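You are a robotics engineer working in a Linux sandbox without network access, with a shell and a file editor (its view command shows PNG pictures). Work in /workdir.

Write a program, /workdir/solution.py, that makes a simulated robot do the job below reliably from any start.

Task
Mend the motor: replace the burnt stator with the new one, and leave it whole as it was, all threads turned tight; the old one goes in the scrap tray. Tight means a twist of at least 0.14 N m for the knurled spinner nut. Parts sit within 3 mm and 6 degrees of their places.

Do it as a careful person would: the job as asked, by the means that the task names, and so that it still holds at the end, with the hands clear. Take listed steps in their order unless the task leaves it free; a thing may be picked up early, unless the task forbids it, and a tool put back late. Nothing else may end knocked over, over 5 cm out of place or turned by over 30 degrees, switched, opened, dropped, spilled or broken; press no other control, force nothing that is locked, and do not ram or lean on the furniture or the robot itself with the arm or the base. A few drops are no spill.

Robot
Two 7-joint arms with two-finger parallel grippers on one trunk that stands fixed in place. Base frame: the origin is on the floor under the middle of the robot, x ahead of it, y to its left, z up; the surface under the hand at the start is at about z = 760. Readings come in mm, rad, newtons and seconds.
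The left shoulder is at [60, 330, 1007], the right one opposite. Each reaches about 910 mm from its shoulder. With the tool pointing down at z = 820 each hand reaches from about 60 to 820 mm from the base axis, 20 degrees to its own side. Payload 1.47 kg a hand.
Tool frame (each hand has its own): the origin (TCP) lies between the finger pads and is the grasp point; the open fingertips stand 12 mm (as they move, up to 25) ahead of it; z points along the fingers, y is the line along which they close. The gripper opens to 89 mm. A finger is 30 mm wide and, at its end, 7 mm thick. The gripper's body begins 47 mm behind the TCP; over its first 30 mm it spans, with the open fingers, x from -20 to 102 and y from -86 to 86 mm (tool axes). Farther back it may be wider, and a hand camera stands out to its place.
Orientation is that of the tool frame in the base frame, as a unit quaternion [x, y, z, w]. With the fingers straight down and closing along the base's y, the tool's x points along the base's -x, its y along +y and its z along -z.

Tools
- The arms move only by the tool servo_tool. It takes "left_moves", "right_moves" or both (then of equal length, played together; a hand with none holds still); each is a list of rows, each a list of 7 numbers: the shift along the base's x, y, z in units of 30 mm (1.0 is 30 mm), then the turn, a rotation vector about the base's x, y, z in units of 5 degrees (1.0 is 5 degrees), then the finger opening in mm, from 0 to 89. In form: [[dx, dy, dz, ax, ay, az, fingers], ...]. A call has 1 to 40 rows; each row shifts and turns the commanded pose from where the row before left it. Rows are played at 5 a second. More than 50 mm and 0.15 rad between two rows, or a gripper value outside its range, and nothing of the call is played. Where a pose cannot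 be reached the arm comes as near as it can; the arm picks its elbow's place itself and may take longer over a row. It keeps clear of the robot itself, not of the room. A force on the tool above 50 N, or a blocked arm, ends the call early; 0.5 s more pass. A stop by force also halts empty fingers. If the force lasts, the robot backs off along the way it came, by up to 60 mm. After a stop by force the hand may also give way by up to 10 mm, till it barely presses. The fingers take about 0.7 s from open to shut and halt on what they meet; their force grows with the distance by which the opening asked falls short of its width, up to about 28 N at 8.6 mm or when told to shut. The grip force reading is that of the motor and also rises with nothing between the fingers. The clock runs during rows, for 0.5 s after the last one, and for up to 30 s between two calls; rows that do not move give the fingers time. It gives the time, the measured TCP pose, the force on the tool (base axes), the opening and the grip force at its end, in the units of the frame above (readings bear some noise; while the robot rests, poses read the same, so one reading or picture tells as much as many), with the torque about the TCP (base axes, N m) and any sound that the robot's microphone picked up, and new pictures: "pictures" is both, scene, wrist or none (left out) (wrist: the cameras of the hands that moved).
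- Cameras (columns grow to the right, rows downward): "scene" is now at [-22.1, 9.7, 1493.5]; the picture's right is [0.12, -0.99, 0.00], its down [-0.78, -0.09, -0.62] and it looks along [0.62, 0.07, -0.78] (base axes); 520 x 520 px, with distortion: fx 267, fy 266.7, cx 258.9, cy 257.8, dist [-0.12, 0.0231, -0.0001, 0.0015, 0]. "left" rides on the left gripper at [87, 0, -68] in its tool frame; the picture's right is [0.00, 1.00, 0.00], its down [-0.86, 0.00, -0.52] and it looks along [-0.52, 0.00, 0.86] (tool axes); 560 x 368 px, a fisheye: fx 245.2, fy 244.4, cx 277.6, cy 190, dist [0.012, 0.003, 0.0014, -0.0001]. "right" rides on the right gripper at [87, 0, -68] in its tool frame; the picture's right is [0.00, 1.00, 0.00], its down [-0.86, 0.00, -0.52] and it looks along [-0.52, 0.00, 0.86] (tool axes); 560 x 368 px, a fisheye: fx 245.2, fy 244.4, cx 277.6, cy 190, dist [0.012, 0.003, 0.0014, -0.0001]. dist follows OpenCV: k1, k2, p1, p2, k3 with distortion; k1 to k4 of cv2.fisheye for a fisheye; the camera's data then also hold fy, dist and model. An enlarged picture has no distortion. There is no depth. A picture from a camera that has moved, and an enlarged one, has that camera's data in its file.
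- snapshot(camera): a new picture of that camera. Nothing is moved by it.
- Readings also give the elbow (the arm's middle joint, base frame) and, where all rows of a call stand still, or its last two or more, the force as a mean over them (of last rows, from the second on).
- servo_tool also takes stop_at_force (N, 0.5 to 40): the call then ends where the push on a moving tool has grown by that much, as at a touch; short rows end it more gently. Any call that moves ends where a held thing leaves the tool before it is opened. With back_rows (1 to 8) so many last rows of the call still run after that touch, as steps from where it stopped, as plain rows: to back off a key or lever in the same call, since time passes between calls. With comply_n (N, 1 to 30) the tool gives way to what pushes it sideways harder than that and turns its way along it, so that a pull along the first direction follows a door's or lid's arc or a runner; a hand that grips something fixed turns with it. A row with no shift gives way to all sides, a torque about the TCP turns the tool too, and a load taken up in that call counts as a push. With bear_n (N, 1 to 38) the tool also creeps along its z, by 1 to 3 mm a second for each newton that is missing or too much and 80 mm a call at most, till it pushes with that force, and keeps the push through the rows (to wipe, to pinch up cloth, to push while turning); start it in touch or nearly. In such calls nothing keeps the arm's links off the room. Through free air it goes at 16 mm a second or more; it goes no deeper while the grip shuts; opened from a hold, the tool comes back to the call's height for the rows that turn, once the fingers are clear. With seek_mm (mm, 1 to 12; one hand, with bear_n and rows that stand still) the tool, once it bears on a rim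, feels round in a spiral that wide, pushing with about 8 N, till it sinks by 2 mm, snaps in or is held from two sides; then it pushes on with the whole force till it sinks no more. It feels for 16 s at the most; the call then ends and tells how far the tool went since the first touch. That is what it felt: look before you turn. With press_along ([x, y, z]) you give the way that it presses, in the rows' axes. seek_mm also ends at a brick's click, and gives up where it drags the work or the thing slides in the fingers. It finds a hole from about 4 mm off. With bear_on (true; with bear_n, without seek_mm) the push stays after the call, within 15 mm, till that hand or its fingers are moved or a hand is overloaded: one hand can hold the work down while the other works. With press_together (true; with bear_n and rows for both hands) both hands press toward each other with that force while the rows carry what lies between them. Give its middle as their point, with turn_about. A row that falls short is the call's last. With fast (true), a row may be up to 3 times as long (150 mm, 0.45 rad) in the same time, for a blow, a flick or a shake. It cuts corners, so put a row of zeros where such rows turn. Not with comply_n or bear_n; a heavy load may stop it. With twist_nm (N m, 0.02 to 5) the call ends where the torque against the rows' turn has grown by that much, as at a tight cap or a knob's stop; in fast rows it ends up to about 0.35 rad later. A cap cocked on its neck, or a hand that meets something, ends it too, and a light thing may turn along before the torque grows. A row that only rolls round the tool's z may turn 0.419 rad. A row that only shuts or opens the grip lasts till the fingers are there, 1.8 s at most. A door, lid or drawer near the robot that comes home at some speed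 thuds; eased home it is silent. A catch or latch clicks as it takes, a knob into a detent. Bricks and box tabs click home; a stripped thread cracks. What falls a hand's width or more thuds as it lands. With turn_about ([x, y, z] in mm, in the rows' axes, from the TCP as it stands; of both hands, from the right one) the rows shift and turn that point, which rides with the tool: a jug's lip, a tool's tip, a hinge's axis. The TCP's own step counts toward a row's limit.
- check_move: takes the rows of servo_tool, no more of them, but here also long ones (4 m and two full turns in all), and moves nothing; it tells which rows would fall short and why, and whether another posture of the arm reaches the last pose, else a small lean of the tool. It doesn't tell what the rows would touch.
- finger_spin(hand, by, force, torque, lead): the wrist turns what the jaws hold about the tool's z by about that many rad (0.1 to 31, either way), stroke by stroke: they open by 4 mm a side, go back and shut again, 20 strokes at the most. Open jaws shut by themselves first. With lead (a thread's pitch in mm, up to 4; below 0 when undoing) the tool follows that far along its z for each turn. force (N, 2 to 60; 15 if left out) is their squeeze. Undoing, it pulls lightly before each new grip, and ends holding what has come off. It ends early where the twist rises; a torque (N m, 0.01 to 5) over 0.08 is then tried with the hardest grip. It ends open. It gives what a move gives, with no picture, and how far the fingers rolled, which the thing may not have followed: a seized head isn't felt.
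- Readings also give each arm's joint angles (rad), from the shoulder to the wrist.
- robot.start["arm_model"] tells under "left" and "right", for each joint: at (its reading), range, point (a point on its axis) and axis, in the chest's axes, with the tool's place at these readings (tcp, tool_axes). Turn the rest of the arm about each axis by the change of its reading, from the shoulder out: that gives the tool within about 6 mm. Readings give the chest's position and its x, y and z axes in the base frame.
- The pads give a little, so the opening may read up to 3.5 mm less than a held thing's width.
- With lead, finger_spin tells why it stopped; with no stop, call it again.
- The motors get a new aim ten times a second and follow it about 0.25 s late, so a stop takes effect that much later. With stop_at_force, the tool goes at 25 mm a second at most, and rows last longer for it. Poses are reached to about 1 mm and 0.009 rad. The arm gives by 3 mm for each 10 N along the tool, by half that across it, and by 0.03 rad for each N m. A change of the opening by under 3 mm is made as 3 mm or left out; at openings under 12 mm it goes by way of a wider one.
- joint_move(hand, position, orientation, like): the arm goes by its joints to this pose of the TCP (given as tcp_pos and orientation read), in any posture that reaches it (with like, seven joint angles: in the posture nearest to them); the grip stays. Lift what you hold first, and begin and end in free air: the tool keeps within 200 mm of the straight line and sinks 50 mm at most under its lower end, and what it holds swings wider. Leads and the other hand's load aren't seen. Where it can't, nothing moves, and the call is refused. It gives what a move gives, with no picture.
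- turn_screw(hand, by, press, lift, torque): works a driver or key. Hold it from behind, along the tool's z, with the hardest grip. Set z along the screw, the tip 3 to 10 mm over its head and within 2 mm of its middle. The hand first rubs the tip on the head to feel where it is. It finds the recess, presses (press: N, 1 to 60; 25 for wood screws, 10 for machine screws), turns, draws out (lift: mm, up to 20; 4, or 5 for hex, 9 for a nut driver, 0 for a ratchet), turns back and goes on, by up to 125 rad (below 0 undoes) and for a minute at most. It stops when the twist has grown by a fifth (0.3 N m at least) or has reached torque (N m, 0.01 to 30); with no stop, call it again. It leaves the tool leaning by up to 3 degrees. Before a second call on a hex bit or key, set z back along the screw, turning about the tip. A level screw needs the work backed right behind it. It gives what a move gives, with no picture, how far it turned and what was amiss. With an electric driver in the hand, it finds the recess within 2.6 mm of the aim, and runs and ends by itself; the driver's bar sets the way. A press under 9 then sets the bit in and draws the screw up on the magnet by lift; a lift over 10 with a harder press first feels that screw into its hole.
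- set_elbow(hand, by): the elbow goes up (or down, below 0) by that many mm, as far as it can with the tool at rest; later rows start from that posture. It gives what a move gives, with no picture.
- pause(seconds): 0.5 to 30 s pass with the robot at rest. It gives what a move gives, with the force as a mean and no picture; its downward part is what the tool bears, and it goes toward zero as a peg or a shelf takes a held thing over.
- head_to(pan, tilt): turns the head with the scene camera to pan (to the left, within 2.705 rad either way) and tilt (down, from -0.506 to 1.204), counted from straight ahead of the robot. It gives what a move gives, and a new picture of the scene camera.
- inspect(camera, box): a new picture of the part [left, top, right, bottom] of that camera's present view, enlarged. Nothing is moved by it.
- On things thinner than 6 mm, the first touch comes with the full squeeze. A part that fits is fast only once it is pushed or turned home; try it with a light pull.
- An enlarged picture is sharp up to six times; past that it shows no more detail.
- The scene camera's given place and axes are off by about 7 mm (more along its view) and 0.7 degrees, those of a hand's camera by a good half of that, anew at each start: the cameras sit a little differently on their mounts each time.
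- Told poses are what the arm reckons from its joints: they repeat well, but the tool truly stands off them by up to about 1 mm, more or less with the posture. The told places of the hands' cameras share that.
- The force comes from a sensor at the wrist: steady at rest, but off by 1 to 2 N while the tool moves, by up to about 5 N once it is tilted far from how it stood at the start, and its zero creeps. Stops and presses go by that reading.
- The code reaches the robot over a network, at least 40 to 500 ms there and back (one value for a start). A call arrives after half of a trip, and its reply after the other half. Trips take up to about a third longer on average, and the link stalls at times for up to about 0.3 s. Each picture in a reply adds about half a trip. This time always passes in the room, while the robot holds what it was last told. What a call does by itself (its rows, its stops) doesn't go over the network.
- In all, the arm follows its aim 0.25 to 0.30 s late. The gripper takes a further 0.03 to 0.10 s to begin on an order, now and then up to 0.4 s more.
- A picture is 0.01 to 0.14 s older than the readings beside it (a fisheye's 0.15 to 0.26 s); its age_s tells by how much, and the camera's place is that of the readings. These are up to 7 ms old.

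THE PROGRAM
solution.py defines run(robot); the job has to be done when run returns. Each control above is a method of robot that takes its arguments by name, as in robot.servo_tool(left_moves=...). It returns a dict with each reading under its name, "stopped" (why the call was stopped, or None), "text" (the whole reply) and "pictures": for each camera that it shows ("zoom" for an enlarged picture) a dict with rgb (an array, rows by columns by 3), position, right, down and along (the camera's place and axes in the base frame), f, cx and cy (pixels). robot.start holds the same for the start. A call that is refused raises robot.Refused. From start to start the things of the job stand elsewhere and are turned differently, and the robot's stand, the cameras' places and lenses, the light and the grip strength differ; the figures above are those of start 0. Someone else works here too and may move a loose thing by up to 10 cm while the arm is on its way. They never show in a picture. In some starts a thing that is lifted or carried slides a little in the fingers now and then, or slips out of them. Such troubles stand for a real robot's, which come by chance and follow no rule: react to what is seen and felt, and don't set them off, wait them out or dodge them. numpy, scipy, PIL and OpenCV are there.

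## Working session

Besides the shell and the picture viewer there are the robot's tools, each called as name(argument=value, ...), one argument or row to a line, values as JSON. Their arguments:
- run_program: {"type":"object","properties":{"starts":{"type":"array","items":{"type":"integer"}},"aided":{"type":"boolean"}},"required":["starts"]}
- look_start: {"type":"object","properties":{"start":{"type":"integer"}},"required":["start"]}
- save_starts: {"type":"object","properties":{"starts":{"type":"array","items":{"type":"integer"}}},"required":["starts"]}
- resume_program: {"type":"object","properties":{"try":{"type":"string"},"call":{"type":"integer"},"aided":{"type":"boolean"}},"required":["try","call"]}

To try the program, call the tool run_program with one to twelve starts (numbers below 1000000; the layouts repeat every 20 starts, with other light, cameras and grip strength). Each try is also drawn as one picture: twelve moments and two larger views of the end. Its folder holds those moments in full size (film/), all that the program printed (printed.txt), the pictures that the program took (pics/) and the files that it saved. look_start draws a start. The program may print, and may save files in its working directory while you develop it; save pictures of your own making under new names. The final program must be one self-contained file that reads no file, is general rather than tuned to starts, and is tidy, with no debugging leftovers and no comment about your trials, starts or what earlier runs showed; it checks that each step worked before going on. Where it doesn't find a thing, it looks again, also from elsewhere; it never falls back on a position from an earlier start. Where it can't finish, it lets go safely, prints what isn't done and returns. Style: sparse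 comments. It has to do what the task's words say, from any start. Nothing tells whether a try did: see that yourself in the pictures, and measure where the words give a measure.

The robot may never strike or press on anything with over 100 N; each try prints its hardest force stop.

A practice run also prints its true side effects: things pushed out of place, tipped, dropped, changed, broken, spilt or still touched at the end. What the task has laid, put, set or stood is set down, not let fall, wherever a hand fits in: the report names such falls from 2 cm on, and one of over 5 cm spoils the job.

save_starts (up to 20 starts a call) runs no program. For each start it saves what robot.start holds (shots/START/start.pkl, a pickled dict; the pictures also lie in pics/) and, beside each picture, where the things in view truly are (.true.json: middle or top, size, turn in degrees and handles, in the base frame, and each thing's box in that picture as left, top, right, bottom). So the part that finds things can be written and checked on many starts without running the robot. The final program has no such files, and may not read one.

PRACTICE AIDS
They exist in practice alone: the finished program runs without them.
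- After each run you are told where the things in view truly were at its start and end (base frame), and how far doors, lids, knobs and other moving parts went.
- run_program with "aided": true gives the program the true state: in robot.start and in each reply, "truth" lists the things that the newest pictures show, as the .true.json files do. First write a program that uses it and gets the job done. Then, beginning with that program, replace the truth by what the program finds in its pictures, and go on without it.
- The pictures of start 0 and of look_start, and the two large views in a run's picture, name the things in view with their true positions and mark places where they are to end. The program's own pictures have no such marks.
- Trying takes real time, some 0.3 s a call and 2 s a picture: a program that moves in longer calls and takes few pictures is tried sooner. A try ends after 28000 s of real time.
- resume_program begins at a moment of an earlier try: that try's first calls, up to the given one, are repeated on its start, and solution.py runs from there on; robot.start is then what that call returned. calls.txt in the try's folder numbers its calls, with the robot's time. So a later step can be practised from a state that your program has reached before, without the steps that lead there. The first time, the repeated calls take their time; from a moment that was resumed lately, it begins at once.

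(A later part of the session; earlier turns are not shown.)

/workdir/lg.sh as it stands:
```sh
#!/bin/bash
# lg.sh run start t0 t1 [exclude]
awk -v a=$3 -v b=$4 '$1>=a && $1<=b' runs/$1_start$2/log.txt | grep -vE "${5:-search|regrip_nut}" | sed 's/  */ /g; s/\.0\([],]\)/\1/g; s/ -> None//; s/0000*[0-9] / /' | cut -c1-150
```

```bash
cd /workdir && ./lg.sh 037 161 335 378 "search|screws|see_stand" | cut -c1-135; echo; ./lg.sh 037 168 385 412 "screws|see_stand"| cut -c1-135; echo; ./lg.sh 037 171 240 283 "search|screws|see_stand"| cut -c1-135
```

```text
 335.9 #202 wiggle 0.9 [507.1 147.3 882.5] [ 0.5 -3. 3.6]
 337.1 #203 lower -> 12.70 [507. 147.3 882.6] [-0.3 -3.2 1.5]
 340.9 #205 wiggle 1.45 [507.3 147.3 882.5] [ 0.3 -4.7 3.3]
 342.0 #206 lower -> 12.70 [507. 147.3 882.6] [ 1.5 -3.5 0.9]
 345.8 #208 wiggle 2.0 [507.5 147.3 882.5] [-0.1 -4.3 4.1]
 346.9 #209 lower -> 12.70 [506.9 147.4 882.6] [ 1.1 -3.5 1. ]
 350.7 #211 wiggle 2.55 [507.6 147.2 882.5] [-0.6 -4.1 4.1]
 351.9 #212 lower -> 12.70 [507.1 147.4 882.6] [ 0.5 -3.3 1.4]
 355.6 #214 wiggle 3.1 [507.5 147.4 882.5] [-0.2 -4.4 4.6]
 356.8 #215 lower -> 12.70 [507. 147.6 882.6] [ 0.9 -3.5 1.6]
 356.8 #215 thread propeller -> 12.70 [507. 147.6 882.6] [ 0.9 -3.5 1.6]
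 361.0 #220 on_shaft propeller -> -0.46 [508.1 146.7] yaw 101.5 T ([507, 146, 849], -80, 0)
 361.0 #220 !! Again: the propeller is turned
 361.0 #220 > mount propeller
 364.4 #224 on_shaft propeller -> -0.20 [508.1 146.9] yaw 101.3 T ([507, 146, 849], -80, 0)
 370.0 #226 lower -> -0.40 [507.9 146.3 870.1] [-0.3 -0.4 0.4]
 373.8 #228 grasp L propeller w 22.0 yaw -79 off [ 0.3 0. 20.3]
 376.2 #232 regard L -> True [-0.1 0.8 20.3] tilt 0.7 w 22.0 pos [507.4 146.8 926.5] T ([507, 147, 906], -90, 0)

 387.9 #205 search shaft 1 q 0.75 [557.7 96.3 861.4] d [ 0. 0. -0.] tilt 0.0
 387.9 #205 search bell 1 q 0.69 [557.7 96.7 831.9] d [-0.1 0.4 0. ] tilt 0.0
 387.9 #205 on_shaft bell -> 0.01 [557.8 96.3] yaw 29.4 T ([557, 96, 831], -91, 0)
 387.9 #205 > mount propeller
 393.6 #208 search propeller 1 q 0.75 [499. 306. 773.9] d [ 0.6 -0.5 -1. ] tilt 1.4
 393.6 #208 examine L propeller -> True [499. 306.5 774.9] yaw 89.0 tilt 0.0 T ([498, 306, 774], -92, 0)
 399.1 #210 lower -> -0.20 [498.6 306.7 795.6] [0.7 0.6 0.6]
 404.1 #213 !! Again: the propeller was missed
 404.1 #213 > mount propeller
 407.1 #216 search propeller 26 q 0.56 [496.8 276.5 774.4] d tilt 0.0
 407.1 #216 search propeller 16 q 0.34 [412. 136.8 765.8] d tilt 0.0
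 407.1 #216 spot propeller -> ([496.8 276.5 774.4],[517.9 163.4 789. ],[520.4 136.9 789.2]) T ([496, 276, 774], -100, 0)
 411.7 #219 search propeller 1 q 0.73 [496.8 275.7 773.4] d [ 0. -0.9 -1. ] tilt 1.2
 411.7 #219 examine L propeller -> True [496.7 276.3 774.9] yaw 81.3 tilt 0.0 T ([496, 276, 774], -100, 0)

 241.6 #145 examine L burnt -> True [651.7 50.9 781. ] yaw 10.2 tilt 0.0 T ([651, 51, 781], -110, 0)
 241.6 #145 > mount new
 247.8 #149 examine L new -> True [509.6 133.7 777. ] yaw -8.4 tilt 0.0 T ([509, 134, 777], 81, 0)
 252.2 #151 lower -> 1.55 [509.7 133.4 797.3] [-0.1 0.2 -0.1]
 254.4 #153 grasp L new w 40.4 yaw -90 off [ 0.3 0. 20.5]
 258.3 #158 regard L -> True [ 0.1 0.6 20.5] tilt 0.2 w 39.6 pos [607.3 196. 926.5] T ([607, 196, 906], 85, 1)
 264.1 #160 lower -> 0.40 [607. 195.7 848.9] [0. 0.1 0.5]
 264.1 #160 thread new -> 0.40 [607. 195.7 848.9] [0. 0.1 0.5]
 268.3 #165 on_shaft new -> -1.16 [607.7 195.4] yaw -5.0 T ([607, 196, 828], 84, 0)
 268.3 #165 !! Again: the new stator is turned
 268.3 #165 > mount new
 271.2 #169 on_shaft new -> -1.17 [607.7 195.5] yaw -5.0 T ([607, 196, 828], 84, 0)
 277.1 #171 lower -> -0.35 [608.3 195.2 846.4] [ 0. 0.3 -0.2]
 281.5 #173 grasp L new w 40.8 yaw -90 off [ 0.2 0. 18.3]
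```

```bash
cd /workdir && ./lg.sh 037 161 308 336 "screws|see_stand" | cut -c1-135; awk '$1>=318 && $1<=340' runs/037_start161/cl.txt | cut -c1-140; echo; awk '$1>=396 && $1<=405' runs/037_start168/cl.txt | cut -c1-140; grep -E "thread|regard" runs/037_start160/log.txt | grep -v ">  " | cut -c1-140
```

```text
 310.6 #186 search shaft 1 q 0.77 [508.1 146.5 861.1] d [0.2 0.2 0. ] tilt 0.0
 310.6 #186 search bell 1 q 0.70 [508.3 146.7 831.6] d [0.2 0.2 0. ] tilt 0.0
 310.6 #186 on_shaft bell -> 0.02 [508.1 146.5] yaw 28.6 T ([507, 146, 831], -92, 0)
 310.6 #186 > mount propeller
 315.4 #189 search propeller 1 q 0.74 [449.1 355.7 773.4] d [ 1. -0.7 -1.2] tilt 1.3
 315.4 #189 examine L propeller -> True [449.1 356.3 774.6] yaw 89.6 tilt 0.0 T ([448, 356, 774], -91, 0)
 320.3 #191 lower -> -0.70 [448.7 356.1 794.8] [-0.6 -0.7 0.5]
 322.8 #193 grasp L propeller w 22.0 yaw -90 off [ 0.2 0. 20.3]
 327.6 #198 search propeller 1 q 0.62 [508.9 143.9 904.9] d [ 1.1 -2.9 -1.5] tilt 0.6
 327.6 #198 regard L -> True [-1.2 1.1 20.3] tilt 0.1 w 22.0 pos [507.8 146.6 926.8] T ([508, 146, 907], -91, 0)
 332.2 #200 lower -> 12.70 [507.3 147.1 882.6] [-0.6 -1.4 1.3]
 335.9 #202 wiggle 0.9 [507.1 147.3 882.5] [ 0.5 -3. 3.6]
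318.1 #190 l servo 6 [448.7 357.2 816.9] F [-0.3 -0.6  0.4] M [0.09, -0.05, 0.01] w 38.4 j7 86 el 334  
320.3 #191 l servo 7 [448.7 356.1 794.8] F [-0.6 -0.7  0.5] M [0.1, -0.08, 0.01] w 38.4 j7 85 el 332  
321.6 #192 l servo 1 [448.6 356.1 794.9] F [-0.5 -0.5  0.8] M [0.08, -0.07, 0.01] w 22.0 j7 85 el 332  
322.8 #193 l servo 2 [448.8 356.3 815.4] F [-0.6 -0.4  0.4] M [0.07, -0.09, 0.0] w 22.0 j7 86 el 333  
324.2 #194 l servo 3 [448.6 356.9 926.4] F [-0.1 -0.4 -0.1] M [0.07, 0.0, 0.01] w 22.0 j7 87 el 338  
326.3 #195 l servo 7 [508.  146.1 926.9] F [ 0.  -0.2  0.4] M [0.03, 0.0, 0.01] w 22.0 j7 113 el 303  
327.6 #196 l pause 0 [507.8 146.6 926.8] F [-0.1 -0.3  0.2] M [0.05, -0.02, 0.0] w 22.0 j7 113 el 303  
329.9 #199 l servo 2 [506.8 147.7 905.7] F [-0.5 -0.4  0.6] M [0.06, -0.07, 0.01] w 22.0 j7 113 el 302  
332.2 #200 l servo 11 [507.3 147.1 882.6] F [-0.6 -1.4  1.3] M [0.06, -0.05, 0.01] w 22.0 j7 113 el 299 stopped in row 8 (left hand): the fo
333.2 #201 l servo 1 [506.8 147.1 882.7] F [ 1.3 -3.3  0.7] M [0.06, -0.08, 0.01] w 22.0 j7 113 el 299  
335.9 #202 l servo 10 [507.1 147.3 882.5] F [ 0.5 -3.   3.6] M [0.05, -0.06, 0.01] w 22.0 j7 113 el 299  
337.1 #203 l servo 5 [507.  147.3 882.6] F [-0.3 -3.2  1.5] M [0.04, -0.03, 0.01] w 22.0 j7 113 el 299 stopped in row 2 (left hand): the for
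338.1 #204 l servo 1 [506.9 147.1 882.7] F [ 1.5 -3.9  0.5] M [0.0, -0.09, 0.01] w 22.0 j7 114 el 299  

396.5 #209 l servo 6 [498.  306.5 817.4] F [0.8 0.5 0.6] M [-0.07, 0.12, 0.01] w 38.1 j7 87 el 303  
399.1 #210 l servo 8 [498.6 306.7 795.6] F [0.7 0.6 0.6] M [-0.09, 0.12, 0.0] w 38.4 j7 85 el 296  
400.6 #211 l servo 1 [502.3 306.  804.4] F [-0.7  0.5 14.9] M [0.06, -0.01, 0.0] w 5.9 j7 86 el 298  
403.0 #212 l servo 1 [503.  305.8 806.5] F [0.6 0.4 0.6] M [-0.06, 0.09, 0.01] w 38.1 j7 87 el 299  
404.1 #213 l servo 1 [493.9 307.  806.5] F [0.8 0.5 0.3] M [-0.07, 0.14, 0.01] w 38.1 j7 87 el 301  
 253.7 #155   regard L -> True [-0.9 -0.3 18.7] tilt 0.5 w 40.3 pos [556.8 145.3 927. ] T ([557.0, 146.0, 908.0], 180.0, 0)
 259.3 #157   thread new -> 0.10 [556.8 146.1 846.8] [-0.1 -0.8  2. ]
 430.0 #245   regard L -> True [ 1.7 -0.7 19.6] tilt 0.3 w 46.4 pos [557.1 144.4 927. ] T ([556.0, 146.0, 906.0], -148.0, 1)
 472.8 #271   thread bell -> 1.20 [558.  143.8 852.3] [-2.3  0.7  7.1]
 493.7 #288   regard L -> True [-0.8 -0.2 20.4] tilt 0.3 w 22.1 pos [556.4 144.5 926.9] T ([557.0, 145.0, 907.0], -91.0, 0)
 503.4 #293   thread propeller -> -0.30 [557.3 145.3 869.6] [-0.8  0.1  4.2]
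 522.9 #310   regard L -> True [-0.4 -0.4 22.1] tilt 0.4 w 22.1 pos [557. 144. 926.] T ([557.0, 145.0, 904.0], -90.0, 0)
 527.6 #312   thread washer -> -0.30 [557.6 144.8 880.8] [ 0.3 -0.5  0.8]
 531.5 #317   > start_thread nut
 547.0 #329    regard L -> False [-1.9 -0.3 13.5] tilt 3.9 w 23.7 pos [556.3 144.8 926.5] T ([556.0, 146.0, 914.0], -111.0, 0)
 569.1 #344    regard L -> True [-1.2 -0.5 12.7] tilt 0.3 w 23.7 pos [557.1 144.3 926.8] T ([557.0, 145.0, 914.0], -110.0, 0)
 574.6 #347    thread nut -> 0.30 [557.3 145.3 896. ] [ 3.4 -0.5  0.5]
```

```bash
cd /workdir && ./lg.sh 037 160 262 478 "screws|see_stand|search (bell|shaft) (1|4|3)" | cut -c1-135 | head -60
```

```text
 263.6 #162 search new 1 q 0.46 [556.6 144.8 827.1] d [ 0.2 -0.1 -0.9] tilt 0.0
 263.6 #162 on_shaft new -> -0.88 [556.5 144.9] yaw -0.6 T ([557, 146, 828], 180, 0)
 263.6 #162 > mount bell
 268.3 #165 examine L bell -> False [567.2 431.1 781.5] yaw 30.0 tilt 0.0 T ([622, 382, 781], -87, 0)
 271.5 #168 search bell 20 q 0.65 [621.3 381.5 781.1] d tilt 0.0
 271.5 #168 spot bell -> ([621.3 381.5 781.1],[627.6 369.1 782.8],[622.3 387.2 781.5]) T ([622, 382, 781], -87, 0)
 275.4 #171 examine L bell -> True [622.1 381.6 781.5] yaw -25.2 tilt 0.0 UPTURNED T ([622, 382, 781], -87, 0)
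 280.9 #174 examine L bell -> True [622. 381.6 781.5] yaw -26.8 tilt 0.0 UPTURNED T ([622, 382, 781], -87, 0)
 285.6 #176 lower -> -0.76 [622.5 382.3 800.1] [ 0.3 -0.1 0.3]
 288.3 #178 grasp L bell w 48.0 yaw -0 off [ 0.5 -0. 18.7]
 288.3 #178 > turn_over L
 299.3 #181 reach [ 420.9 18.7 1037.7] [ -71.8 72.6 100.8 146.5 48.4 17.3 -121. ] [ 195. 577.2 1104. ]
 305.9 #183 reach [ 420.6 -79.3 1039. ] [ 17. -5.1 -15.9 143.7 89.9 88.3 131.1] [ 88. -337. 1303.1]
 310.4 #185 lower -> -0.18 [ 420.6 -19.2 1038.9] [ 0.6 -1.3 -0.9]
 322.3 #190 reach [ 380.5 259.7 1038.5] [ 70.8 -43.8 -41.8 131. -27.6 85.3 130.3] [ 35.1 506.1 1245.1]
 326.1 #192 reach [ 380.4 -259.9 1039.1] [ 9.8 -29.7 1.9 132.7 1.3 76.9 101.1] [ -39. -344.9 1286.9]
 327.8 #193 > put R [496.7 15.5 769. ]
 335.6 #195 lower -> 0.03 [496.5 15.7 801.5] [ 0.6 -0.3 -0.5]
 347.4 #201 examine L bell -> True [495.6 14.6 781.5] yaw -22.4 tilt 0.0 UPTURNED T ([496, 15, 781], -101, 180)
 351.9 #205 examine L bell -> True [495.5 14.8 781.5] yaw -3.2 tilt 0.0 UPTURNED T ([496, 15, 781], -101, 180)
 356.4 #207 lower -> -0.26 [495.3 15.8 800.6] [ 0.3 -0.1 0.2]
 359.3 #209 grasp L bell w 46.7 yaw -90 off [-1.1 0. 19.3]
 359.3 #209 > turn_over L
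 367.4 #212 reach [ 420.1 19.2 1040. ] [ 108.5 -77.4 -79.9 147.7 36.9 14.7 -112.6] [ 198.9 582.7 1080. ]
 373.1 #214 reach [ 419.9 -79.7 1039. ] [ 20.5 -5.4 -19.4 144. 89.7 87.8 131. ] [ 86.1 -339. 1303.1]
 378.0 #216 lower -> -0.38 [ 420. -19. 1039.1] [ 0.9 -0.6 -1.1]
 389.1 #221 reach [ 379.9 259. 1038.2] [ 70.7 -43.8 -41.7 131.1 -27.5 85.3 130.6] [ 35.1 505.9 1246.1]
 393.2 #223 reach [ 380.6 -259.9 1038.2] [ 9.7 -29.6 2.1 132.8 1.1 76.8 101.4] [ -38. -345.1 1288.1]
 394.9 #224 > put R [496.7 15.5 769. ]
 402.6 #226 lower -> -0.28 [497.4 15.7 800.5] [ 0.5 -0.2 0. ]
 414.1 #232 examine L bell -> True [496.2 14.5 781.5] yaw 13.3 tilt 0.0 T ([497, 15, 781], -167, 0)
 418.7 #236 examine L bell -> True [496.5 14.6 781.5] yaw 12.5 tilt 0.0 T ([497, 15, 781], -167, 0)
 423.2 #238 lower -> -0.16 [497.2 13.8 800.7] [ 0.5 -0.1 0.6]
 426.1 #240 grasp L bell w 46.7 yaw -90 off [ 0.7 -0. 19.6]
 430.0 #245 regard L -> True [ 1.7 -0.7 19.6] tilt 0.3 w 46.4 pos [557.1 144.4 927. ] T ([556, 146, 906], -148, 1)
 433.9 #247 lower -> 34.10 [557.7 143.6 885.2] [-0.8 0.5 0.3]
 437.4 #249 wiggle 0.9 [557.7 143.4 883.8] [-0.2 0.7 -0.5]
 439.1 #250 lower -> 19.20 [557.6 143.4 870.3] [-0.1 0.4 0.9]
 442.7 #252 wiggle 0.9 [558. 143.8 870.3] [-1.8 0.4 4.9]
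 443.8 #253 lower -> 19.30 [557.9 143.8 870.4] [-0.1 -0.3 1.3]
 447.3 #255 wiggle 1.45 [557.6 143.5 867.2] [ 0.1 2.3 -0.9]
 449.6 #256 lower -> 1.30 [557.5 143.7 852.4] [0.4 0.1 0.8]
 453.2 #258 wiggle 0.9 [557.7 143.8 852.3] [-1.3 0.5 4.6]
 454.3 #259 lower -> 1.20 [557.7 143.8 852.3] [-2.2 0.7 6.6]
 457.8 #261 wiggle 1.45 [557.9 143.8 852.3] [-3.3 1.2 8.8]
 458.9 #262 lower -> 1.20 [557.9 143.8 852.3] [-2.5 0.8 6.9]
 462.5 #264 wiggle 2.0 [557.9 143.8 852.3] [-3.4 0.8 8.8]
 463.5 #265 lower -> 1.20 [557.9 143.8 852.3] [-2.1 0.6 6.6]
 467.1 #267 wiggle 2.55 [557.9 143.7 852.3] [-3.3 1.2 8.9]
 468.2 #268 lower -> 1.20 [557.9 143.7 852.3] [-2.2 1. 6.8]
 471.7 #270 wiggle 3.1 [558. 143.8 852.3] [-3.2 1.1 9.1]
 472.8 #271 lower -> 1.20 [558. 143.8 852.3] [-2.3 0.7 7.1]
 472.8 #271 thread bell -> 1.20 [558. 143.8 852.3] [-2.3 0.7 7.1]
```

```bash
cd /workdir && ls && wc -l src/*.py && cat src/a_head.py src/b_view.py
```

```text
base.py
cal0.py
cl.txt
dbg.py
dbg_v19.py
dev.py
drop.py
e.py
fallback_v25.py
geo.py
lg.sh
log.txt
mkresume.py
mont.py
pics
rep.py
runs
shots
solution.py
src
src_v19
start0
sub.py
tmp
  100 src/a_head.py
   87 src/b_view.py
  109 src/c_shape.py
  113 src/d_parts.py
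  204 src/e_arm.py
  341 src/f_bench.py
  374 src/g_job.py
 1328 total
"""Replaces the burnt stator of the motor on the thrust stand. Lengths in mm, angles in degrees."""
from collections import Counter

import cv2
import numpy as np
from scipy.optimize import least_squares
from scipy.spatial import cKDTree
from scipy.spatial.transform import Rotation as Rot

UP = np.array([0.0, 0.0, 1.0])

# The kit. Heights count from the top of the board, sizes are half lengths along and across the stand's x.
BOARD, PLATE, TRAY = (100, 330), (48, 65), (50, 42)
TABLE, TRAY_FLOOR, PLATE_TOP, SCREW_TOP, TRAY_RIM, SHAFT_TIP, NUT_TOP = -9, 4, 14, 15.5, 24, 104, 122
BLADE = 108
TRAVEL = 158


class Trouble(Exception):
    """The job cannot go on."""


class Setback(Exception):
    """A step did not work and is to be begun again."""


class Frame:
    """A level rectangle, given by its middle, its yaw and its half lengths."""

    def __init__(self, middle, yaw, half):
        self.middle, self.yaw, self.half = np.array(middle, float), yaw, np.array(half)

    def carry(self, points):
        return turn(self.yaw).apply(points) + self.middle

    def place(self, x, y):
        return self.carry([x, y, 0])

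    def local(self, points):
        return turn(-self.yaw).apply(points - self.middle)

    def covers(self, points, margin=0.0):
        return (abs(self.local(points)[..., :2]) < self.half + margin).all(-1)


def unit(v):
    return v / (np.linalg.norm(v, axis=-1, keepdims=True) + 1e-12)


def wrap(angle, period=360.0):
    return (angle + period / 2) % period - period / 2


def turn(yaw):
    return Rot.from_euler('z', yaw, degrees=True)


def heading(v):
    return np.degrees(np.arctan2(v[1], v[0]))


def slant(axis):
    return np.degrees(np.arccos(np.clip(axis[2], -1, 1)))


def upright(axis):
    """The least turn that takes the vertical to `axis`."""
    return Rot.from_rotvec(unit(np.cross(UP, axis) + [1e-9, 0, 0]) * slant(axis), degrees=True)


def at(xy, z):
    return np.array([xy[0], xy[1], z], float)


def apart(a, b):
    return np.linalg.norm(np.asarray(a)[..., :2] - np.asarray(b)[..., :2], axis=-1)


def ramp(value, start, end):
    return np.clip((value - start) / (end - start), 0, 1)


def circle(radius, z, count):
    a = np.arange(count) * 2 * np.pi / count
    return np.stack([radius * np.cos(a), radius * np.sin(a), np.full(count, float(z))], -1)


def lattice(half, step):
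    """Level grid of points about the origin, as (rows, columns, 3)."""
    x, y = (np.arange(-int(h / step), int(h / step) + 1) * float(step) for h in np.broadcast_to(half, 2))
    return np.stack(np.meshgrid(x, y, [0.0], indexing='ij'), -1)[:, :, 0]


def peaks(points, scores, gap, count):
    """Indices of the best scores that lie at least `gap` apart."""
    scores, found = np.array(scores, float), []
    while len(found) < count and scores.max() > -np.inf:
        found.append(scores.argmax())
        scores[np.linalg.norm(points - points[found[-1]], axis=-1) < gap] = -np.inf
    return found
# ---------------------------------------------------------------- pictures

class View:
    """A picture with its camera; `mount` (shift, turn in camera axes) corrects the told place."""

    def __init__(self, pic, mount=None):
        self.pic, self.rgb = pic, np.ascontiguousarray(pic['rgb'])
        self.f = np.array([pic['f'], pic.get('fy', pic['f'])], float)
        self.c = np.array([pic['cx'], pic['cy']], float)
        self.model, self.dist = pic.get('model'), np.array(pic.get('dist', []), float)
        self.told = Rot.from_matrix(np.array([pic['right'], pic['down'], pic['along']], float).T)
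        self.tensors, self.colours = {}, {}
        self.place(np.zeros(6) if mount is None else mount)

    def place(self, mount):
        self.eye = np.array(self.pic['position'], float) + self.told.apply(mount[:3])
        self.axes = (self.told * Rot.from_rotvec(mount[3:])).as_matrix()

    def project(self, points):
        q = (np.asarray(points, float) - self.eye) @ self.axes
        k = self.dist
        if self.model == 'fisheye':
            r = np.hypot(q[..., 0], q[..., 1]) + 1e-9
            t = np.arctan2(r, q[..., 2])
            m = q[..., :2] * (t * np.polyval([*k[3::-1], 1], t * t) / r)[..., None]
        else:
            m = q[..., :2] / np.maximum(q[..., 2:], 1e-3)
            if len(k):
                u, v = m[..., 0], m[..., 1]
                r2 = np.minimum(u * u + v * v, 3.0)
                g = np.polyval([k[4], k[1], k[0], 1], r2)
                m = np.stack([u * g + 2 * k[2] * u * v + k[3] * (r2 + 2 * u * u),
                              v * g + 2 * k[3] * u * v + k[2] * (r2 + 2 * v * v)], -1)
        return m * self.f + self.c

    def sees(self, uv, margin=2):
        h, w = self.rgb.shape[:2]
        return (uv[..., 0] > margin) & (uv[..., 0] < w - 1 - margin) & (uv[..., 1] > margin) & (uv[..., 1] < h - 1 - margin)

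    def scale(self, point):
        """Pixels per mm at a point."""
        side = unit(np.cross(point - self.eye, self.axes[:, 1]))
        return np.linalg.norm(self.project(point + side) - self.project(point))

    def along_ray(self, point, z):
        """The point at height z that is seen where `point` is."""
        return self.eye + (point - self.eye) * (z - self.eye[2]) / (point[2] - self.eye[2])

    def colour(self, name, points):
        """How much of that colour, from 0 to 1, the picture shows at these points."""
        if not self.colours:
            rgb = cv2.GaussianBlur(self.rgb.astype(np.float32), (0, 0), 0.8)
            r, g, b = np.moveaxis(np.log(rgb + 8), -1, 0)
            warm, cool, light = r - g, b - g, rgb.mean(2)
            teal = ramp(warm, -0.22, -0.36) * ramp(cool, 0.35, 0.2)
            grey = ramp(abs(warm), 0.2, 0.1) * ramp(abs(cool), 0.2, 0.12)
            self.colours = dict(
                light=light, teal=teal, blue=ramp(cool, 0.25, 0.45),
                red=ramp(warm, 0.4, 0.7) * ramp(cool, -0.55, -0.35),
                orange=ramp(cool, -0.45, -0.7) * ramp(warm, 0.15, 0.3),
                warm=ramp(warm, 0.35, 0.55),
                white=grey * ramp(light, 90, 130), dark=ramp(light, 90, 60) * (1 - teal),
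                metal=ramp(warm, -0.3, -0.15) * ramp(warm, 0.4, 0.25) * ramp(abs(cool), 0.4, 0.25))
        return sample(self.colours[name], self.project(points))

    def edge(self, uv, normal, blur):
        """How strong an edge with that normal is at these pixels, in units of the picture's grain."""
        blur = round(max(blur, 0.8), 1)
        if blur not in self.tensors:
            image = cv2.GaussianBlur(np.sqrt(self.rgb.astype(np.float32) + 6), (0, 0), blur)
            gx, gy = cv2.Sobel(image, cv2.CV_32F, 1, 0), cv2.Sobel(image, cv2.CV_32F, 0, 1)
            tensor = np.stack([(gx * gx).sum(2), (gx * gy).sum(2), (gy * gy).sum(2)], -1) * blur ** 2
            grain = np.percentile((tensor[..., 0] + tensor[..., 2])[::3, ::3], 35)
            self.tensors[blur] = tensor / (grain + 0.15)
        xx, xy, yy = np.moveaxis(sample(self.tensors[blur], uv), -1, 0)
        a, b = normal[..., 0], normal[..., 1]
        across = np.maximum(xx * a * a + 2 * xy * a * b + yy * b * b, 0)
        return np.maximum(np.sqrt(across) - np.sqrt(np.maximum(xx + yy - across, 0)), 0)


def sample(image, uv):
    flat = np.clip(uv, -9, 9999).astype(np.float32).reshape(-1, 2)
    rows = np.resize(flat, (len(flat) // 1024 + 1, 1024, 2))
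    out = cv2.remap(image, rows[..., 0], rows[..., 1], cv2.INTER_LINEAR)
    return out.reshape(rows.shape[0] * 1024, -1)[:len(flat)].reshape(uv.shape[:-1] + image.shape[2:])
```

```bash
cd /workdir && cat src/c_shape.py src/d_parts.py src/e_arm.py
```

```text
# ---------------------------------------------------------------- turned parts

OUTLINE = 72
WIDE = (2.5, 1.6, 1.2, 0.8, 0.4)


class Shape:
    """A convex turned body. `profile` holds (radius, height) from the foot up; `rings` holds the circles that
    show as edges, each with the slopes of the faces that meet there (0 for a side, 90 for a top)."""

    def __init__(self, profile, rings):
        self.radius, self.height = np.max(profile, 0)
        self.mesh = np.vstack([circle(r, z, 72) for r, z in profile])
        self.rings = rings

    def edges(self, eye, middle, axis):
        """Points and tangents, in the base frame, of the edges seen from `eye`; the outline comes first."""
        rot = upright(axis)
        foot = middle - axis * self.height / 2
        eye = rot.inv().apply(eye - foot)
        rays = upright(unit(UP * self.height / 2 - eye)).inv().apply(self.mesh - eye)
        flat = rays[:, :2] / rays[:, 2:]
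        hull = cv2.convexHull(flat.astype(np.float32), returnPoints=False)[:, 0]
        hull = np.append(hull, hull[0])
        run = np.append(0, np.cumsum(np.linalg.norm(np.diff(flat[hull], axis=0), axis=1)))
        stops = np.arange(OUTLINE) * run[-1] / OUTLINE
        points = [np.stack([np.interp(stops, run, c) for c in self.mesh[hull].T], -1)]
        tangents = [np.diff(self.mesh[hull], axis=0)[np.searchsorted(run, stops, 'right') - 1]]
        for r, z, *slopes in self.rings:
            ring = circle(r, z, 32 if r < 5 else 56)
            out = unit(ring * [1, 1, 0])
            facing = [(unit(eye - ring) * (out * np.cos(s) + UP * np.sin(s))).sum(1) > 0.15 for s in np.radians(slopes)]
            shown = np.all(facing, 0)
            points.append(ring[shown])
            tangents.append(np.cross(UP, out[shown]))
        return rot.apply(np.vstack(points)) + foot, rot.apply(unit(np.vstack(tangents)))


def trace(view, points, tangents):
    """Pixels of edge points and the edges' normals there."""
    uv = view.project(points)
    along = unit(view.project(points + 0.05 * tangents) - uv)
    return uv, along[..., ::-1] * [1, -1]


def fit(view, shape, middle, axis, slack, lean=0.01, reaches=(1.6, 0.8, 0.4)):
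    """Draws a shape onto the edges of a picture. `slack` (mm along each base axis) and `lean` (degrees) say how far
    it may plausibly be from the given pose. Returns the middle, the axis and the share of its edges that were found."""
    spread = np.array([*np.broadcast_to(slack, 3), lean, lean], float)
    scale, x = view.scale(middle), np.zeros(5)

    def tilt(x):
        return Rot.from_rotvec(upright(axis).apply([x[3], x[4], 0]), degrees=True)

    for reach in reaches:
        points, tangents = shape.edges(view.eye, middle + x[:3], tilt(x).apply(axis))
        uv, normal = trace(view, points, tangents)
        steps = np.linspace(-1, 1, 21)
        span = max(reach * scale, 1.5)
        strength = view.edge(uv[:, None] + normal[:, None] * steps[:, None] * span, normal[:, None], 1.0 + span / 12)
        crests = (strength[:, 1:-1] >= strength[:, :-2]) & (strength[:, 1:-1] > strength[:, 2:])
        best = (np.sqrt(strength[:, 1:-1]) * crests * (1 - 0.6 * steps[1:-1] ** 2)).argmax(1) + 1
        a, b, c = (strength[np.arange(len(uv)), best + k] for k in (-1, 0, 1))
        offset = (steps[best] + 0.05 * np.clip((c - a) / (2 * b - a - c + 1e-6), -1, 1)) * span
        weight = b / (b + 3) * crests.any(1) * view.sees(uv)
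        target, local = uv + normal * offset[:, None], tilt(x).inv().apply(points - middle - x[:3])

        def misses(x):
            return ((view.project(tilt(x).apply(local) + middle + x[:3]) - target) * normal).sum(1) / scale

        for _ in range(5):
            miss = misses(x)
            slope = np.stack([(misses(x + d) - miss) / 0.01 for d in np.eye(5) * 0.01], 1)
            trust = weight / (1 + (miss / (0.25 * reach)) ** 2) / 0.5 ** 2
            x = x - np.linalg.solve(slope.T * trust @ slope + np.diag(spread ** -2), slope.T * trust @ miss + x / spread ** 2)
    share = np.mean(weight * (np.abs(misses(x)) < max(0.25, 0.8 / scale)))
    return middle + x[:3], tilt(x).apply(axis), share


def match(view, part, middle, axis, shifts, step):
    """How well a part explains the picture at each of these shifts, which lie about `step` apart."""
    points, tangents = (a[::2] for a in part.shape.edges(view.eye, middle, axis))
    normal = trace(view, points, tangents)[1]
    blur = 1.2 * 1.3 ** round(np.log(max(0.5 * step * view.scale(middle), 1)) / np.log(1.3))
    strength = view.edge(view.project(points + shifts[:, None]), normal, blur)
    return np.mean(strength / (strength + 4), 1) * (0.4 + 0.6 * tint(view, part, middle, axis, shifts))


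def tint(view, part, middle, axis, shifts):
    """How well, from 0 to 1, the colours within the outline suit a part."""
    rim = part.shape.edges(view.eye, middle, axis)[0][:OUTLINE:4] - middle
    inside = middle + np.vstack([0.35 * rim[::2], 0.6 * rim, 0.85 * rim]) + shifts[:, None]
    suits = ramp(view.colour(part.colour, inside).mean(1), 0.03, 0.2)
    return suits * ramp(view.colour(part.shuns, inside).mean(1), 0.2, 0.08) if part.shuns else suits


def search(view, part, poses, shifts, step, count=3, **freedom):
    """Fits (quality, middle, axis) of a part, best first, from the poses (middle, axis), each tried at all shifts."""
    if not poses:
        return []
    scores = np.concatenate([match(view, part, middle, axis, shifts, step) for middle, axis in poses])
    states = np.vstack([np.c_[middle + shifts, np.tile(axis * 20, (len(shifts), 1))] for middle, axis in poses])
    fits = []
    for k in peaks(states, scores, 2.5 * step, count):
        middle, axis, share = fit(view, part.shape, states[k, :3], states[k, 3:] / 20, **freedom)
        fits.append((share * (0.4 + 0.6 * tint(view, part, middle, axis, np.zeros((1, 3)))[0]), middle, axis))
    return sorted(fits, key=lambda f: -f[0])


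# ---------------------------------------------------------------- the things of the job

class Part:
    """`seat` is the height of its foot in the motor, `hold` that of the fingertips over its foot, and
    `period` the turn after which it looks the same."""

    def __init__(self, name, shape, colour, shuns=None, seat=0.0, hold=0.0, period=None):
        self.name, self.shape, self.colour, self.shuns = name, shape, colour, shuns
        self.seat, self.hold, self.period = seat, hold, period
        self.radius, self.height, self.opening = shape.radius, shape.height, 2 * shape.radius + 16
        self.middle, self.axis, self.yaw, self.home_yaw = None, UP, 0.0, None
        self.mounted = self.placed = self.fitted = self.upturned = False

    def footprint(self, yaw):
        points = np.vstack([circle(self.radius, 0, 16), np.zeros(3)])
        if self.period == 180:
            points = np.vstack([points, turn(yaw).apply(lattice((BLADE, 9), 9).reshape(-1, 3))])
        return points

    def top(self):
        return self.footprint(self.yaw) + self.middle + self.height / 2 * UP

    def grip_point(self, middle, axis):
        return middle + axis * (tip_reach(2 * self.radius) + self.hold - self.height / 2)

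    def read_yaw(self, view):
        """Its turn about the vertical, from the blades, the windows or the teeth."""
        angles = np.arange(360.0)
        if self.period == 180:
            rays = np.stack([circle(r, 0, 360) for r in range(18, 56, 2)]) + self.middle
            white = view.colour('white', rays).mean(0).reshape(2, 180).sum(0)
            off = wrap(angles[:180] - np.convolve(np.tile(white, 3), np.hanning(31), 'same')[180:360].argmax(), 180)
            white = white * (abs(off) < 25) + 1e-6
            self.yaw = (np.average(off, weights=white) - off[0]) % 180
        elif self.period:
            radii, z = ((14, 15.5, 17), 12.5) if self.period == 60 else ((19.5, 19.8), 6)
            light = np.log(view.colour('light', np.stack([circle(r, z, 360) for r in radii]) + self.middle) + 8).mean(0)
            self.yaw = np.angle(np.sum(light * np.exp(2j * np.pi * angles / self.period))) / (2 * np.pi) * self.period


def make_parts():
    dome = [(11.66 * (1 - t ** 1.64) ** 0.67, 11.2 + 16.8 * t) for t in (0.15, 0.3, 0.45, 0.6, 0.72, 0.82, 0.9, 0.96, 1)]
    nut = Shape([(12, 0), (12, 11.2)] + dome, [(11.9, 11.2, 0, 20)])
    washer, hub, bell = (Shape([(r, 0), (r, h)], [(r, h, 0, 90), (3.3, h, 90)]) for r, h in ((11, 8), (11, 11), (24, 25)))
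    stator = Shape([(9.5, 0), (20.4, 2), (20.4, 14), (9.5, 16)],
                   [(20.4, 14, 0, 90), (19.15, 14, 90), (9.5, 16, 90), (7.3, 16, 90)])
    return (Part('spinner nut', nut, 'metal', 'warm', seat=94, hold=1.8),
            Part('drive washer', washer, 'red', seat=86, hold=1.2),
            Part('propeller', hub, 'dark', 'red', seat=75, hold=1.5, period=180),
            Part('bell', bell, 'blue', seat=50, hold=9, period=60),
            Part('burnt stator', stator, 'dark', 'orange', seat=51, hold=3, period=30),
            Part('new stator', stator, 'orange', seat=51, hold=3, period=30))


SHAFT = Part('shaft', Shape([(3, 0), (3, 23), (2.1, 24)], [(2.1, 24, 90)]), 'metal')
SCREWS = np.array([(x, y, SCREW_TOP) for x in (39, -39) for y in (56, -56)])


def blue_on_board(view, level):
    """Likely places of the motor: something blue at its height with the teal board to both sides."""
    grid = lattice((450, 700), 4) + [600, 0, level]
    teal = view.colour('teal', grid)
    sides = cv2.blur(teal, (45, 35))
    blue = cv2.GaussianBlur(view.colour('blue', grid + 60 * UP), (0, 0), 3)
    score = (blue * (np.roll(sides, 42, 1) + 0.05) * (np.roll(sides, -42, 1) + 0.05)).ravel()
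    points = grid.reshape(-1, 3)
    return [points[k] for k in peaks(points, score, 80, 2) if score[k] > 0.002]


def find_screws(view, stand, reach):
    """The corner screws of the stand's plate, as (which corner, point)."""
    grid = lattice(reach + 80, 1) + stand.middle + SCREW_TOP * UP
    image = sample(cv2.GaussianBlur(view.rgb, (0, 0), 1), view.project(grid)).min(2).astype(np.float32)
    ground = cv2.morphologyEx(image, cv2.MORPH_OPEN, cv2.getStructuringElement(cv2.MORPH_ELLIPSE, (11, 11)))
    spots = np.clip(cv2.GaussianBlur(image, (0, 0), 1.5) - ground, 0, 45) * ramp(ground, 170, 130)
    spots = cv2.GaussianBlur(cv2.dilate(spots, np.ones((5, 5), np.uint8)), (0, 0), 1.5)
    trials = []
    for twist in stand.yaw + np.arange(-8, 9, 2):
        for size in (0.94, 0.97, 1, 1.03, 1.06):
            cells = np.round(turn(twist).apply(SCREWS * size)[:, :2]).astype(int) + 80
            total = sum(spots[i:i + 2 * reach + 1, j:j + 2 * reach + 1] for i, j in cells)
            trials.append((total.max(), cells + np.unravel_index(total.argmax(), total.shape)))
    found = []
    for corner, (i, j) in enumerate(max(trials, key=lambda t: t[0])[1]):
        patch = lattice(9, 0.25) + grid[i, j]
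        light = cv2.GaussianBlur(view.colour('light', patch), (0, 0), 1)
        low, high = np.median(light), light[20:-20, 20:-20].max()
        count, labels, stats, _ = cv2.connectedComponentsWithStats((light > (low + high) / 2).astype(np.uint8))
        for k in range(1, count):
            width, height, area = stats[k, 2:] / [4, 4, 16]
            if 22 < area < 50 and area > 0.68 * width * height and abs(width - height) < 1.5 and high > low + 20:
                found.append((corner, patch[labels == k].mean(0)))
    return found


def find_tray(view, near):
    """The frame of the red tray, or None. What is dark may be a hand in front of it and counts neither way."""
    grid = lattice(230, 2) + near
    planes = [grid + z * UP for z in (4, TRAY_RIM - 2)]
    red = np.min([view.colour('red', p) for p in planes], 0)
    clear = np.min([view.sees(view.project(p)) * ramp(view.colour('light', p), 30, 55) for p in planes], 0)
    evidence = (red - (1 - red) * clear).astype(np.float32)
    trials = []
    for yaw in range(0, 180, 4):
        out = (abs(turn(-yaw).apply(lattice(76, 2).reshape(-1, 3))[:, :2]) - TRAY).max(1).reshape(77, 77)
        inside = (out < -1).astype(np.float32)
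        score = (cv2.filter2D(evidence, -1, inside) - cv2.filter2D(red, -1, np.float32((out > 1) & (out < 10)))) / inside.sum()
        score += 0.2 * cv2.filter2D((1 - red) * clear, -1, np.float32((out > 1) & (out < 8))) / inside.sum()
        trials.append((score.max(), grid.reshape(-1, 3)[score.argmax()], yaw))
    score, middle, yaw = max(trials, key=lambda t: t[0])
    return Frame(middle, yaw, TRAY) if score > 0.4 else None


# ---------------------------------------------------------------- arms

WIND = 162


def pointing_down(yaw):
    """Tool pointing down with its camera toward heading `yaw` + 180."""
    return turn(yaw) * Rot.from_quat([0, 1, 0, 0])


def tip_reach(opening):
    """How far the fingertips stand ahead of the TCP."""
    return np.sqrt(55.0 ** 2 - (opening / 2 - 9.0) ** 2) - 30.04


def hand_blocks(opening):
    """The hand as blocks (x from, x to, |y| from, |y| to, foremost z) in the tool frame."""
    half, tip = opening / 2, tip_reach(opening)
    return np.array([(-15, 15, half - 4, half + 8, tip + 1), (-15, 15, half, half + 15, tip - 13),
                     (-20, 20, half, half + 30, -4), (-31, 31, -99, half + 50, -38),
                     (0, 110, -99, 22, -42), (-57, 0, -99, 22, -70)])


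def room(points, tcp, rot, opening):
    """How far, sideways, the hand stays from these points on its way down to that pose."""
    blocks = hand_blocks(opening)
    x, y, z = rot.inv().apply(points - tcp).T[:, :, None]
    dx = np.maximum(blocks[:, 0] - x, x - blocks[:, 1])
    dy = np.maximum(blocks[:, 2] - abs(y), abs(y) - blocks[:, 3])
    return np.where(z < blocks[:, 4], np.maximum(dx, dy), 99).min()


class Arm:
    """One arm with its commanded pose (p, R), its camera and what it holds."""

    def __init__(self, robot, side):
        self.robot, self.side, self.now = robot, side, robot.start
        self.sign = 1 if side == 'left' else -1
        self.shoulder = np.array([60.0, 330.0 * self.sign, 1007.0])
        self.p, self.R, self.opening = self.pos, self.rot, min(self.width, 89.0)
        self.posture = self.read('joint angles')[:6].tolist() + [1.8]
        self.mount, self.calibrated, self.rested, self.parked = np.zeros(6), False, True, False
        self.held, self.offset, self.held_axis, self.twist, self.facing = None, np.zeros(3), -UP, 0.0, 0.0
        camera = View(robot.start['pictures'][side])
        self.lens = camera.pic
        self.eye, self.axes = self.rot.inv().apply(camera.eye - self.pos), self.rot.inv() * camera.told

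    def read(self, name):
        return np.array(self.now[f'{self.side}_{name}'], float)

    pos = property(lambda self: self.read('tcp_pos'))
    rot = property(lambda self: Rot.from_quat(self.read('orientation')))
    force = property(lambda self: self.read('ft_force'))
    torque = property(lambda self: self.read('moment')[2])
    width = property(lambda self: float(self.read('width')))
    wrist = property(lambda self: np.degrees(self.read('joint angles')[6]) * self.sign)
    yaw = property(lambda self: heading(self.R.apply([-1, 0, 0])))

    def play(self, rows, **options):
        """Rows are (shift in mm, turn in degrees, opening). Returns why they were stopped, if they were."""
        rows = np.array(rows, float)
        for batch in np.split(rows, range(40, len(rows), 40)):
            moves = batch / [30, 30, 30, 5, 5, 5, 1]
            self.now = self.robot.servo_tool(**{self.side + '_moves': moves.tolist()}, **options)
            self.opening, self.rested, self.parked = batch[-1, 6], False, False
            stopped = self.now['stopped']
            if stopped:
                self.p, self.R = self.pos, self.rot
                if self.held and 'asked' not in stopped:
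                    self.rest()
            else:
                self.p = self.p + batch[:, :3].sum(0)
                for row in batch:
                    self.R = Rot.from_rotvec(row[3:6], degrees=True) * self.R
                if np.linalg.norm(self.force) < 2 and np.linalg.norm(self.p - self.pos) > 2:
                    self.p = self.pos
            if self.held and self.width < 2 * self.held.radius - 6:
                part = self.drop()
                part.placed = False
                raise Setback(f'the {part.name} slipped out of the fingers')
            if stopped:
                return stopped
        return None

    def drop(self):
        """Notes where the held part leaves the hand."""
        part, self.held = self.held, None
        part.middle, part.axis, part.yaw = self.pos + self.rot.apply(self.offset), UP, self.yaw + self.twist
        part.placed = True
        return part

    def leg(self, shift=(0, 0, 0), spin=(0, 0, 0), opening=None, step=45.0):
        shift, spin = np.array(shift, float), np.array(spin, float)
        n = int(max(1, np.ceil(np.linalg.norm(shift) / step), np.ceil(np.linalg.norm(spin) / 8.4)))
        return [[*shift / n, *spin / n, self.opening if opening is None else opening]] * n

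    def roll(self, angle, opening=None):
        """Rows that turn the tool about its own axis, anticlockwise as seen from behind it."""
        n = int(max(1, np.ceil(abs(angle) / 23.5)))
        return [[0, 0, 0, *self.R.apply([0, 0, -angle / n]), self.opening if opening is None else opening]] * n

    def orbit(self, angle, rise):
        """Rows that turn the held part about its own upright axis."""
        n = int(np.ceil(abs(angle) / 8.4))
        path = -turn(np.linspace(0, angle, n + 1)[:, None]).apply(self.R.apply(self.offset))
        return [[x, y, rise / n, 0, 0, angle / n, self.opening] for x, y, _ in np.diff(path, axis=0)]

    def spin_to(self, rot):
        return (rot * self.R.inv()).as_rotvec(degrees=True)

    def go(self, point, rot=None, opening=None, step=45.0, **options):
        return self.play(self.leg(point - self.p, self.spin_to(self.R if rot is None else rot), opening, step), **options)

    def reach(self, point, rot, **posture):
        """To a pose in free air, by the joints: in the posture asked for, or else in any."""
        pose = dict(hand=self.side, position=point.tolist(), orientation=rot.as_quat().tolist())
        try:
            self.now = self.robot.joint_move(**pose, **posture)
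        except self.robot.Refused:
            self.now = self.robot.joint_move(**pose)
        self.p, self.R = self.pos, self.rot
        self.go(point, rot)

    def grip(self, opening):
        self.play(self.leg(opening=opening))

    def rest(self):
        self.now, self.rested = self.robot.pause(seconds=0.5), True

    def span(self, z):
        """How far from its shoulder the hand can be at that height while it points down."""
        return np.sqrt(649.0 ** 2 - (z + 247 - self.shoulder[2]) ** 2) + 61

    def spare(self, points, z):
        return self.span(z) - apart(points, self.shoulder)

    def nearest(self, point):
        share = min(1.0, self.span(point[2]) / apart(point, self.shoulder))
        return at(self.shoulder + (point - self.shoulder) * share, point[2])

    def swing(self, point):
        return wrap(heading(point - self.shoulder) - heading(self.p - self.shoulder))

    def wrist_at(self, point, yaw):
        return wrap(self.wrist + yaw - self.yaw - self.swing(point))

    def travel(self, point, yaw, safe, opening=None, wary=False):
        """To a point, pointing down: by way of the safe height, and rolling the way that the wrist allows.
        A wary hand feels its way down from there. False if it does not arrive."""
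        level = pointing_down(self.yaw)
        spin = self.wrist_at(point, yaw) - self.wrist + self.swing(point)
        if apart(point, self.p) > 12 or abs(spin) > 12:
            if self.p[2] < safe - 3 or slant(self.R.apply(-UP)) > 1:
                self.go(self.nearest(at(self.p, max(safe, self.p[2]))), level)
            rolled = spin - self.swing(point) if abs(spin) > 40 else 0.0
            rows = self.roll(rolled) if rolled else []
            over = self.nearest(at(point, max(safe, point[2])))
            rows += self.leg(over - self.p, UP * (spin - rolled), opening, 36.0 if self.held else 45.0)
            if over[2] > point[2] and not wary:
                rows += self.leg(opening=opening) + self.leg(point - over, opening=opening)
            self.play(rows)
        elif not wary:
            self.go(point, pointing_down(yaw), opening)
        for _ in range(3):
            askew = np.degrees((pointing_down(yaw) * self.rot.inv()).magnitude())
            if np.linalg.norm(self.pos - point) < 3 and askew < 1.5:
                return True
            self.p, self.R = self.pos, self.rot
            self.go(point, pointing_down(yaw), opening, step=5, stop_at_force=8)
        return False

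    def lower(self, target, rot, beyond=0.0, near=1.0, force=3.5):
        """Feels its way down along the tool. Returns how far short of `target` it came to rest."""
        down = rot.apply(UP)
        gap = (target - self.p) @ down
        for _ in range(4):
            slow = target - down * min(6.0, gap)
            rows = self.leg(slow - self.p, self.spin_to(rot), step=5) + self.leg(target + down * beyond - slow, step=2)
            stopped = self.play(rows, stop_at_force=force)
            before, gap = gap, (target - self.pos) @ down
            if not stopped or gap < near or before - gap < 1:
                break
        return gap

    def wiggle(self, radius):
        """Presses lightly and circles, so that a held part finds its way onto the shaft."""
        path = np.vstack([np.zeros(3), circle(radius, -1.8, 8), [radius, 0, -1.8], [0, 0, -1.8]])
        twists = np.diff([0, 0, 3, 0, -3, 0, 3, 0, -3, 0, 0])
        self.play([[*shift, 0, 0, twist, self.opening] for shift, twist in zip(np.diff(path, axis=0), twists)])

    def look(self, point, radius):
        """An enlarged picture of what lies within `radius` of a point."""
        if not self.rested:
            self.rest()
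        right, down, along = (self.rot * self.axes).as_matrix().T
        place = dict(position=self.pos + self.rot.apply(self.eye), right=right, down=down, along=along)
        whole = View({**self.lens, **place}, self.mount)
        size = np.array(whole.rgb.shape[1::-1]) - 1
        half = np.clip(radius * whole.scale(point), 45, 140)
        middle = np.clip(whole.project(point), half, size - half)
        box = [int(round(v)) for v in (*(middle - half), *(middle + half))]
        return View(self.robot.inspect(camera=self.side, box=box)['pictures']['zoom'], self.mount)
```

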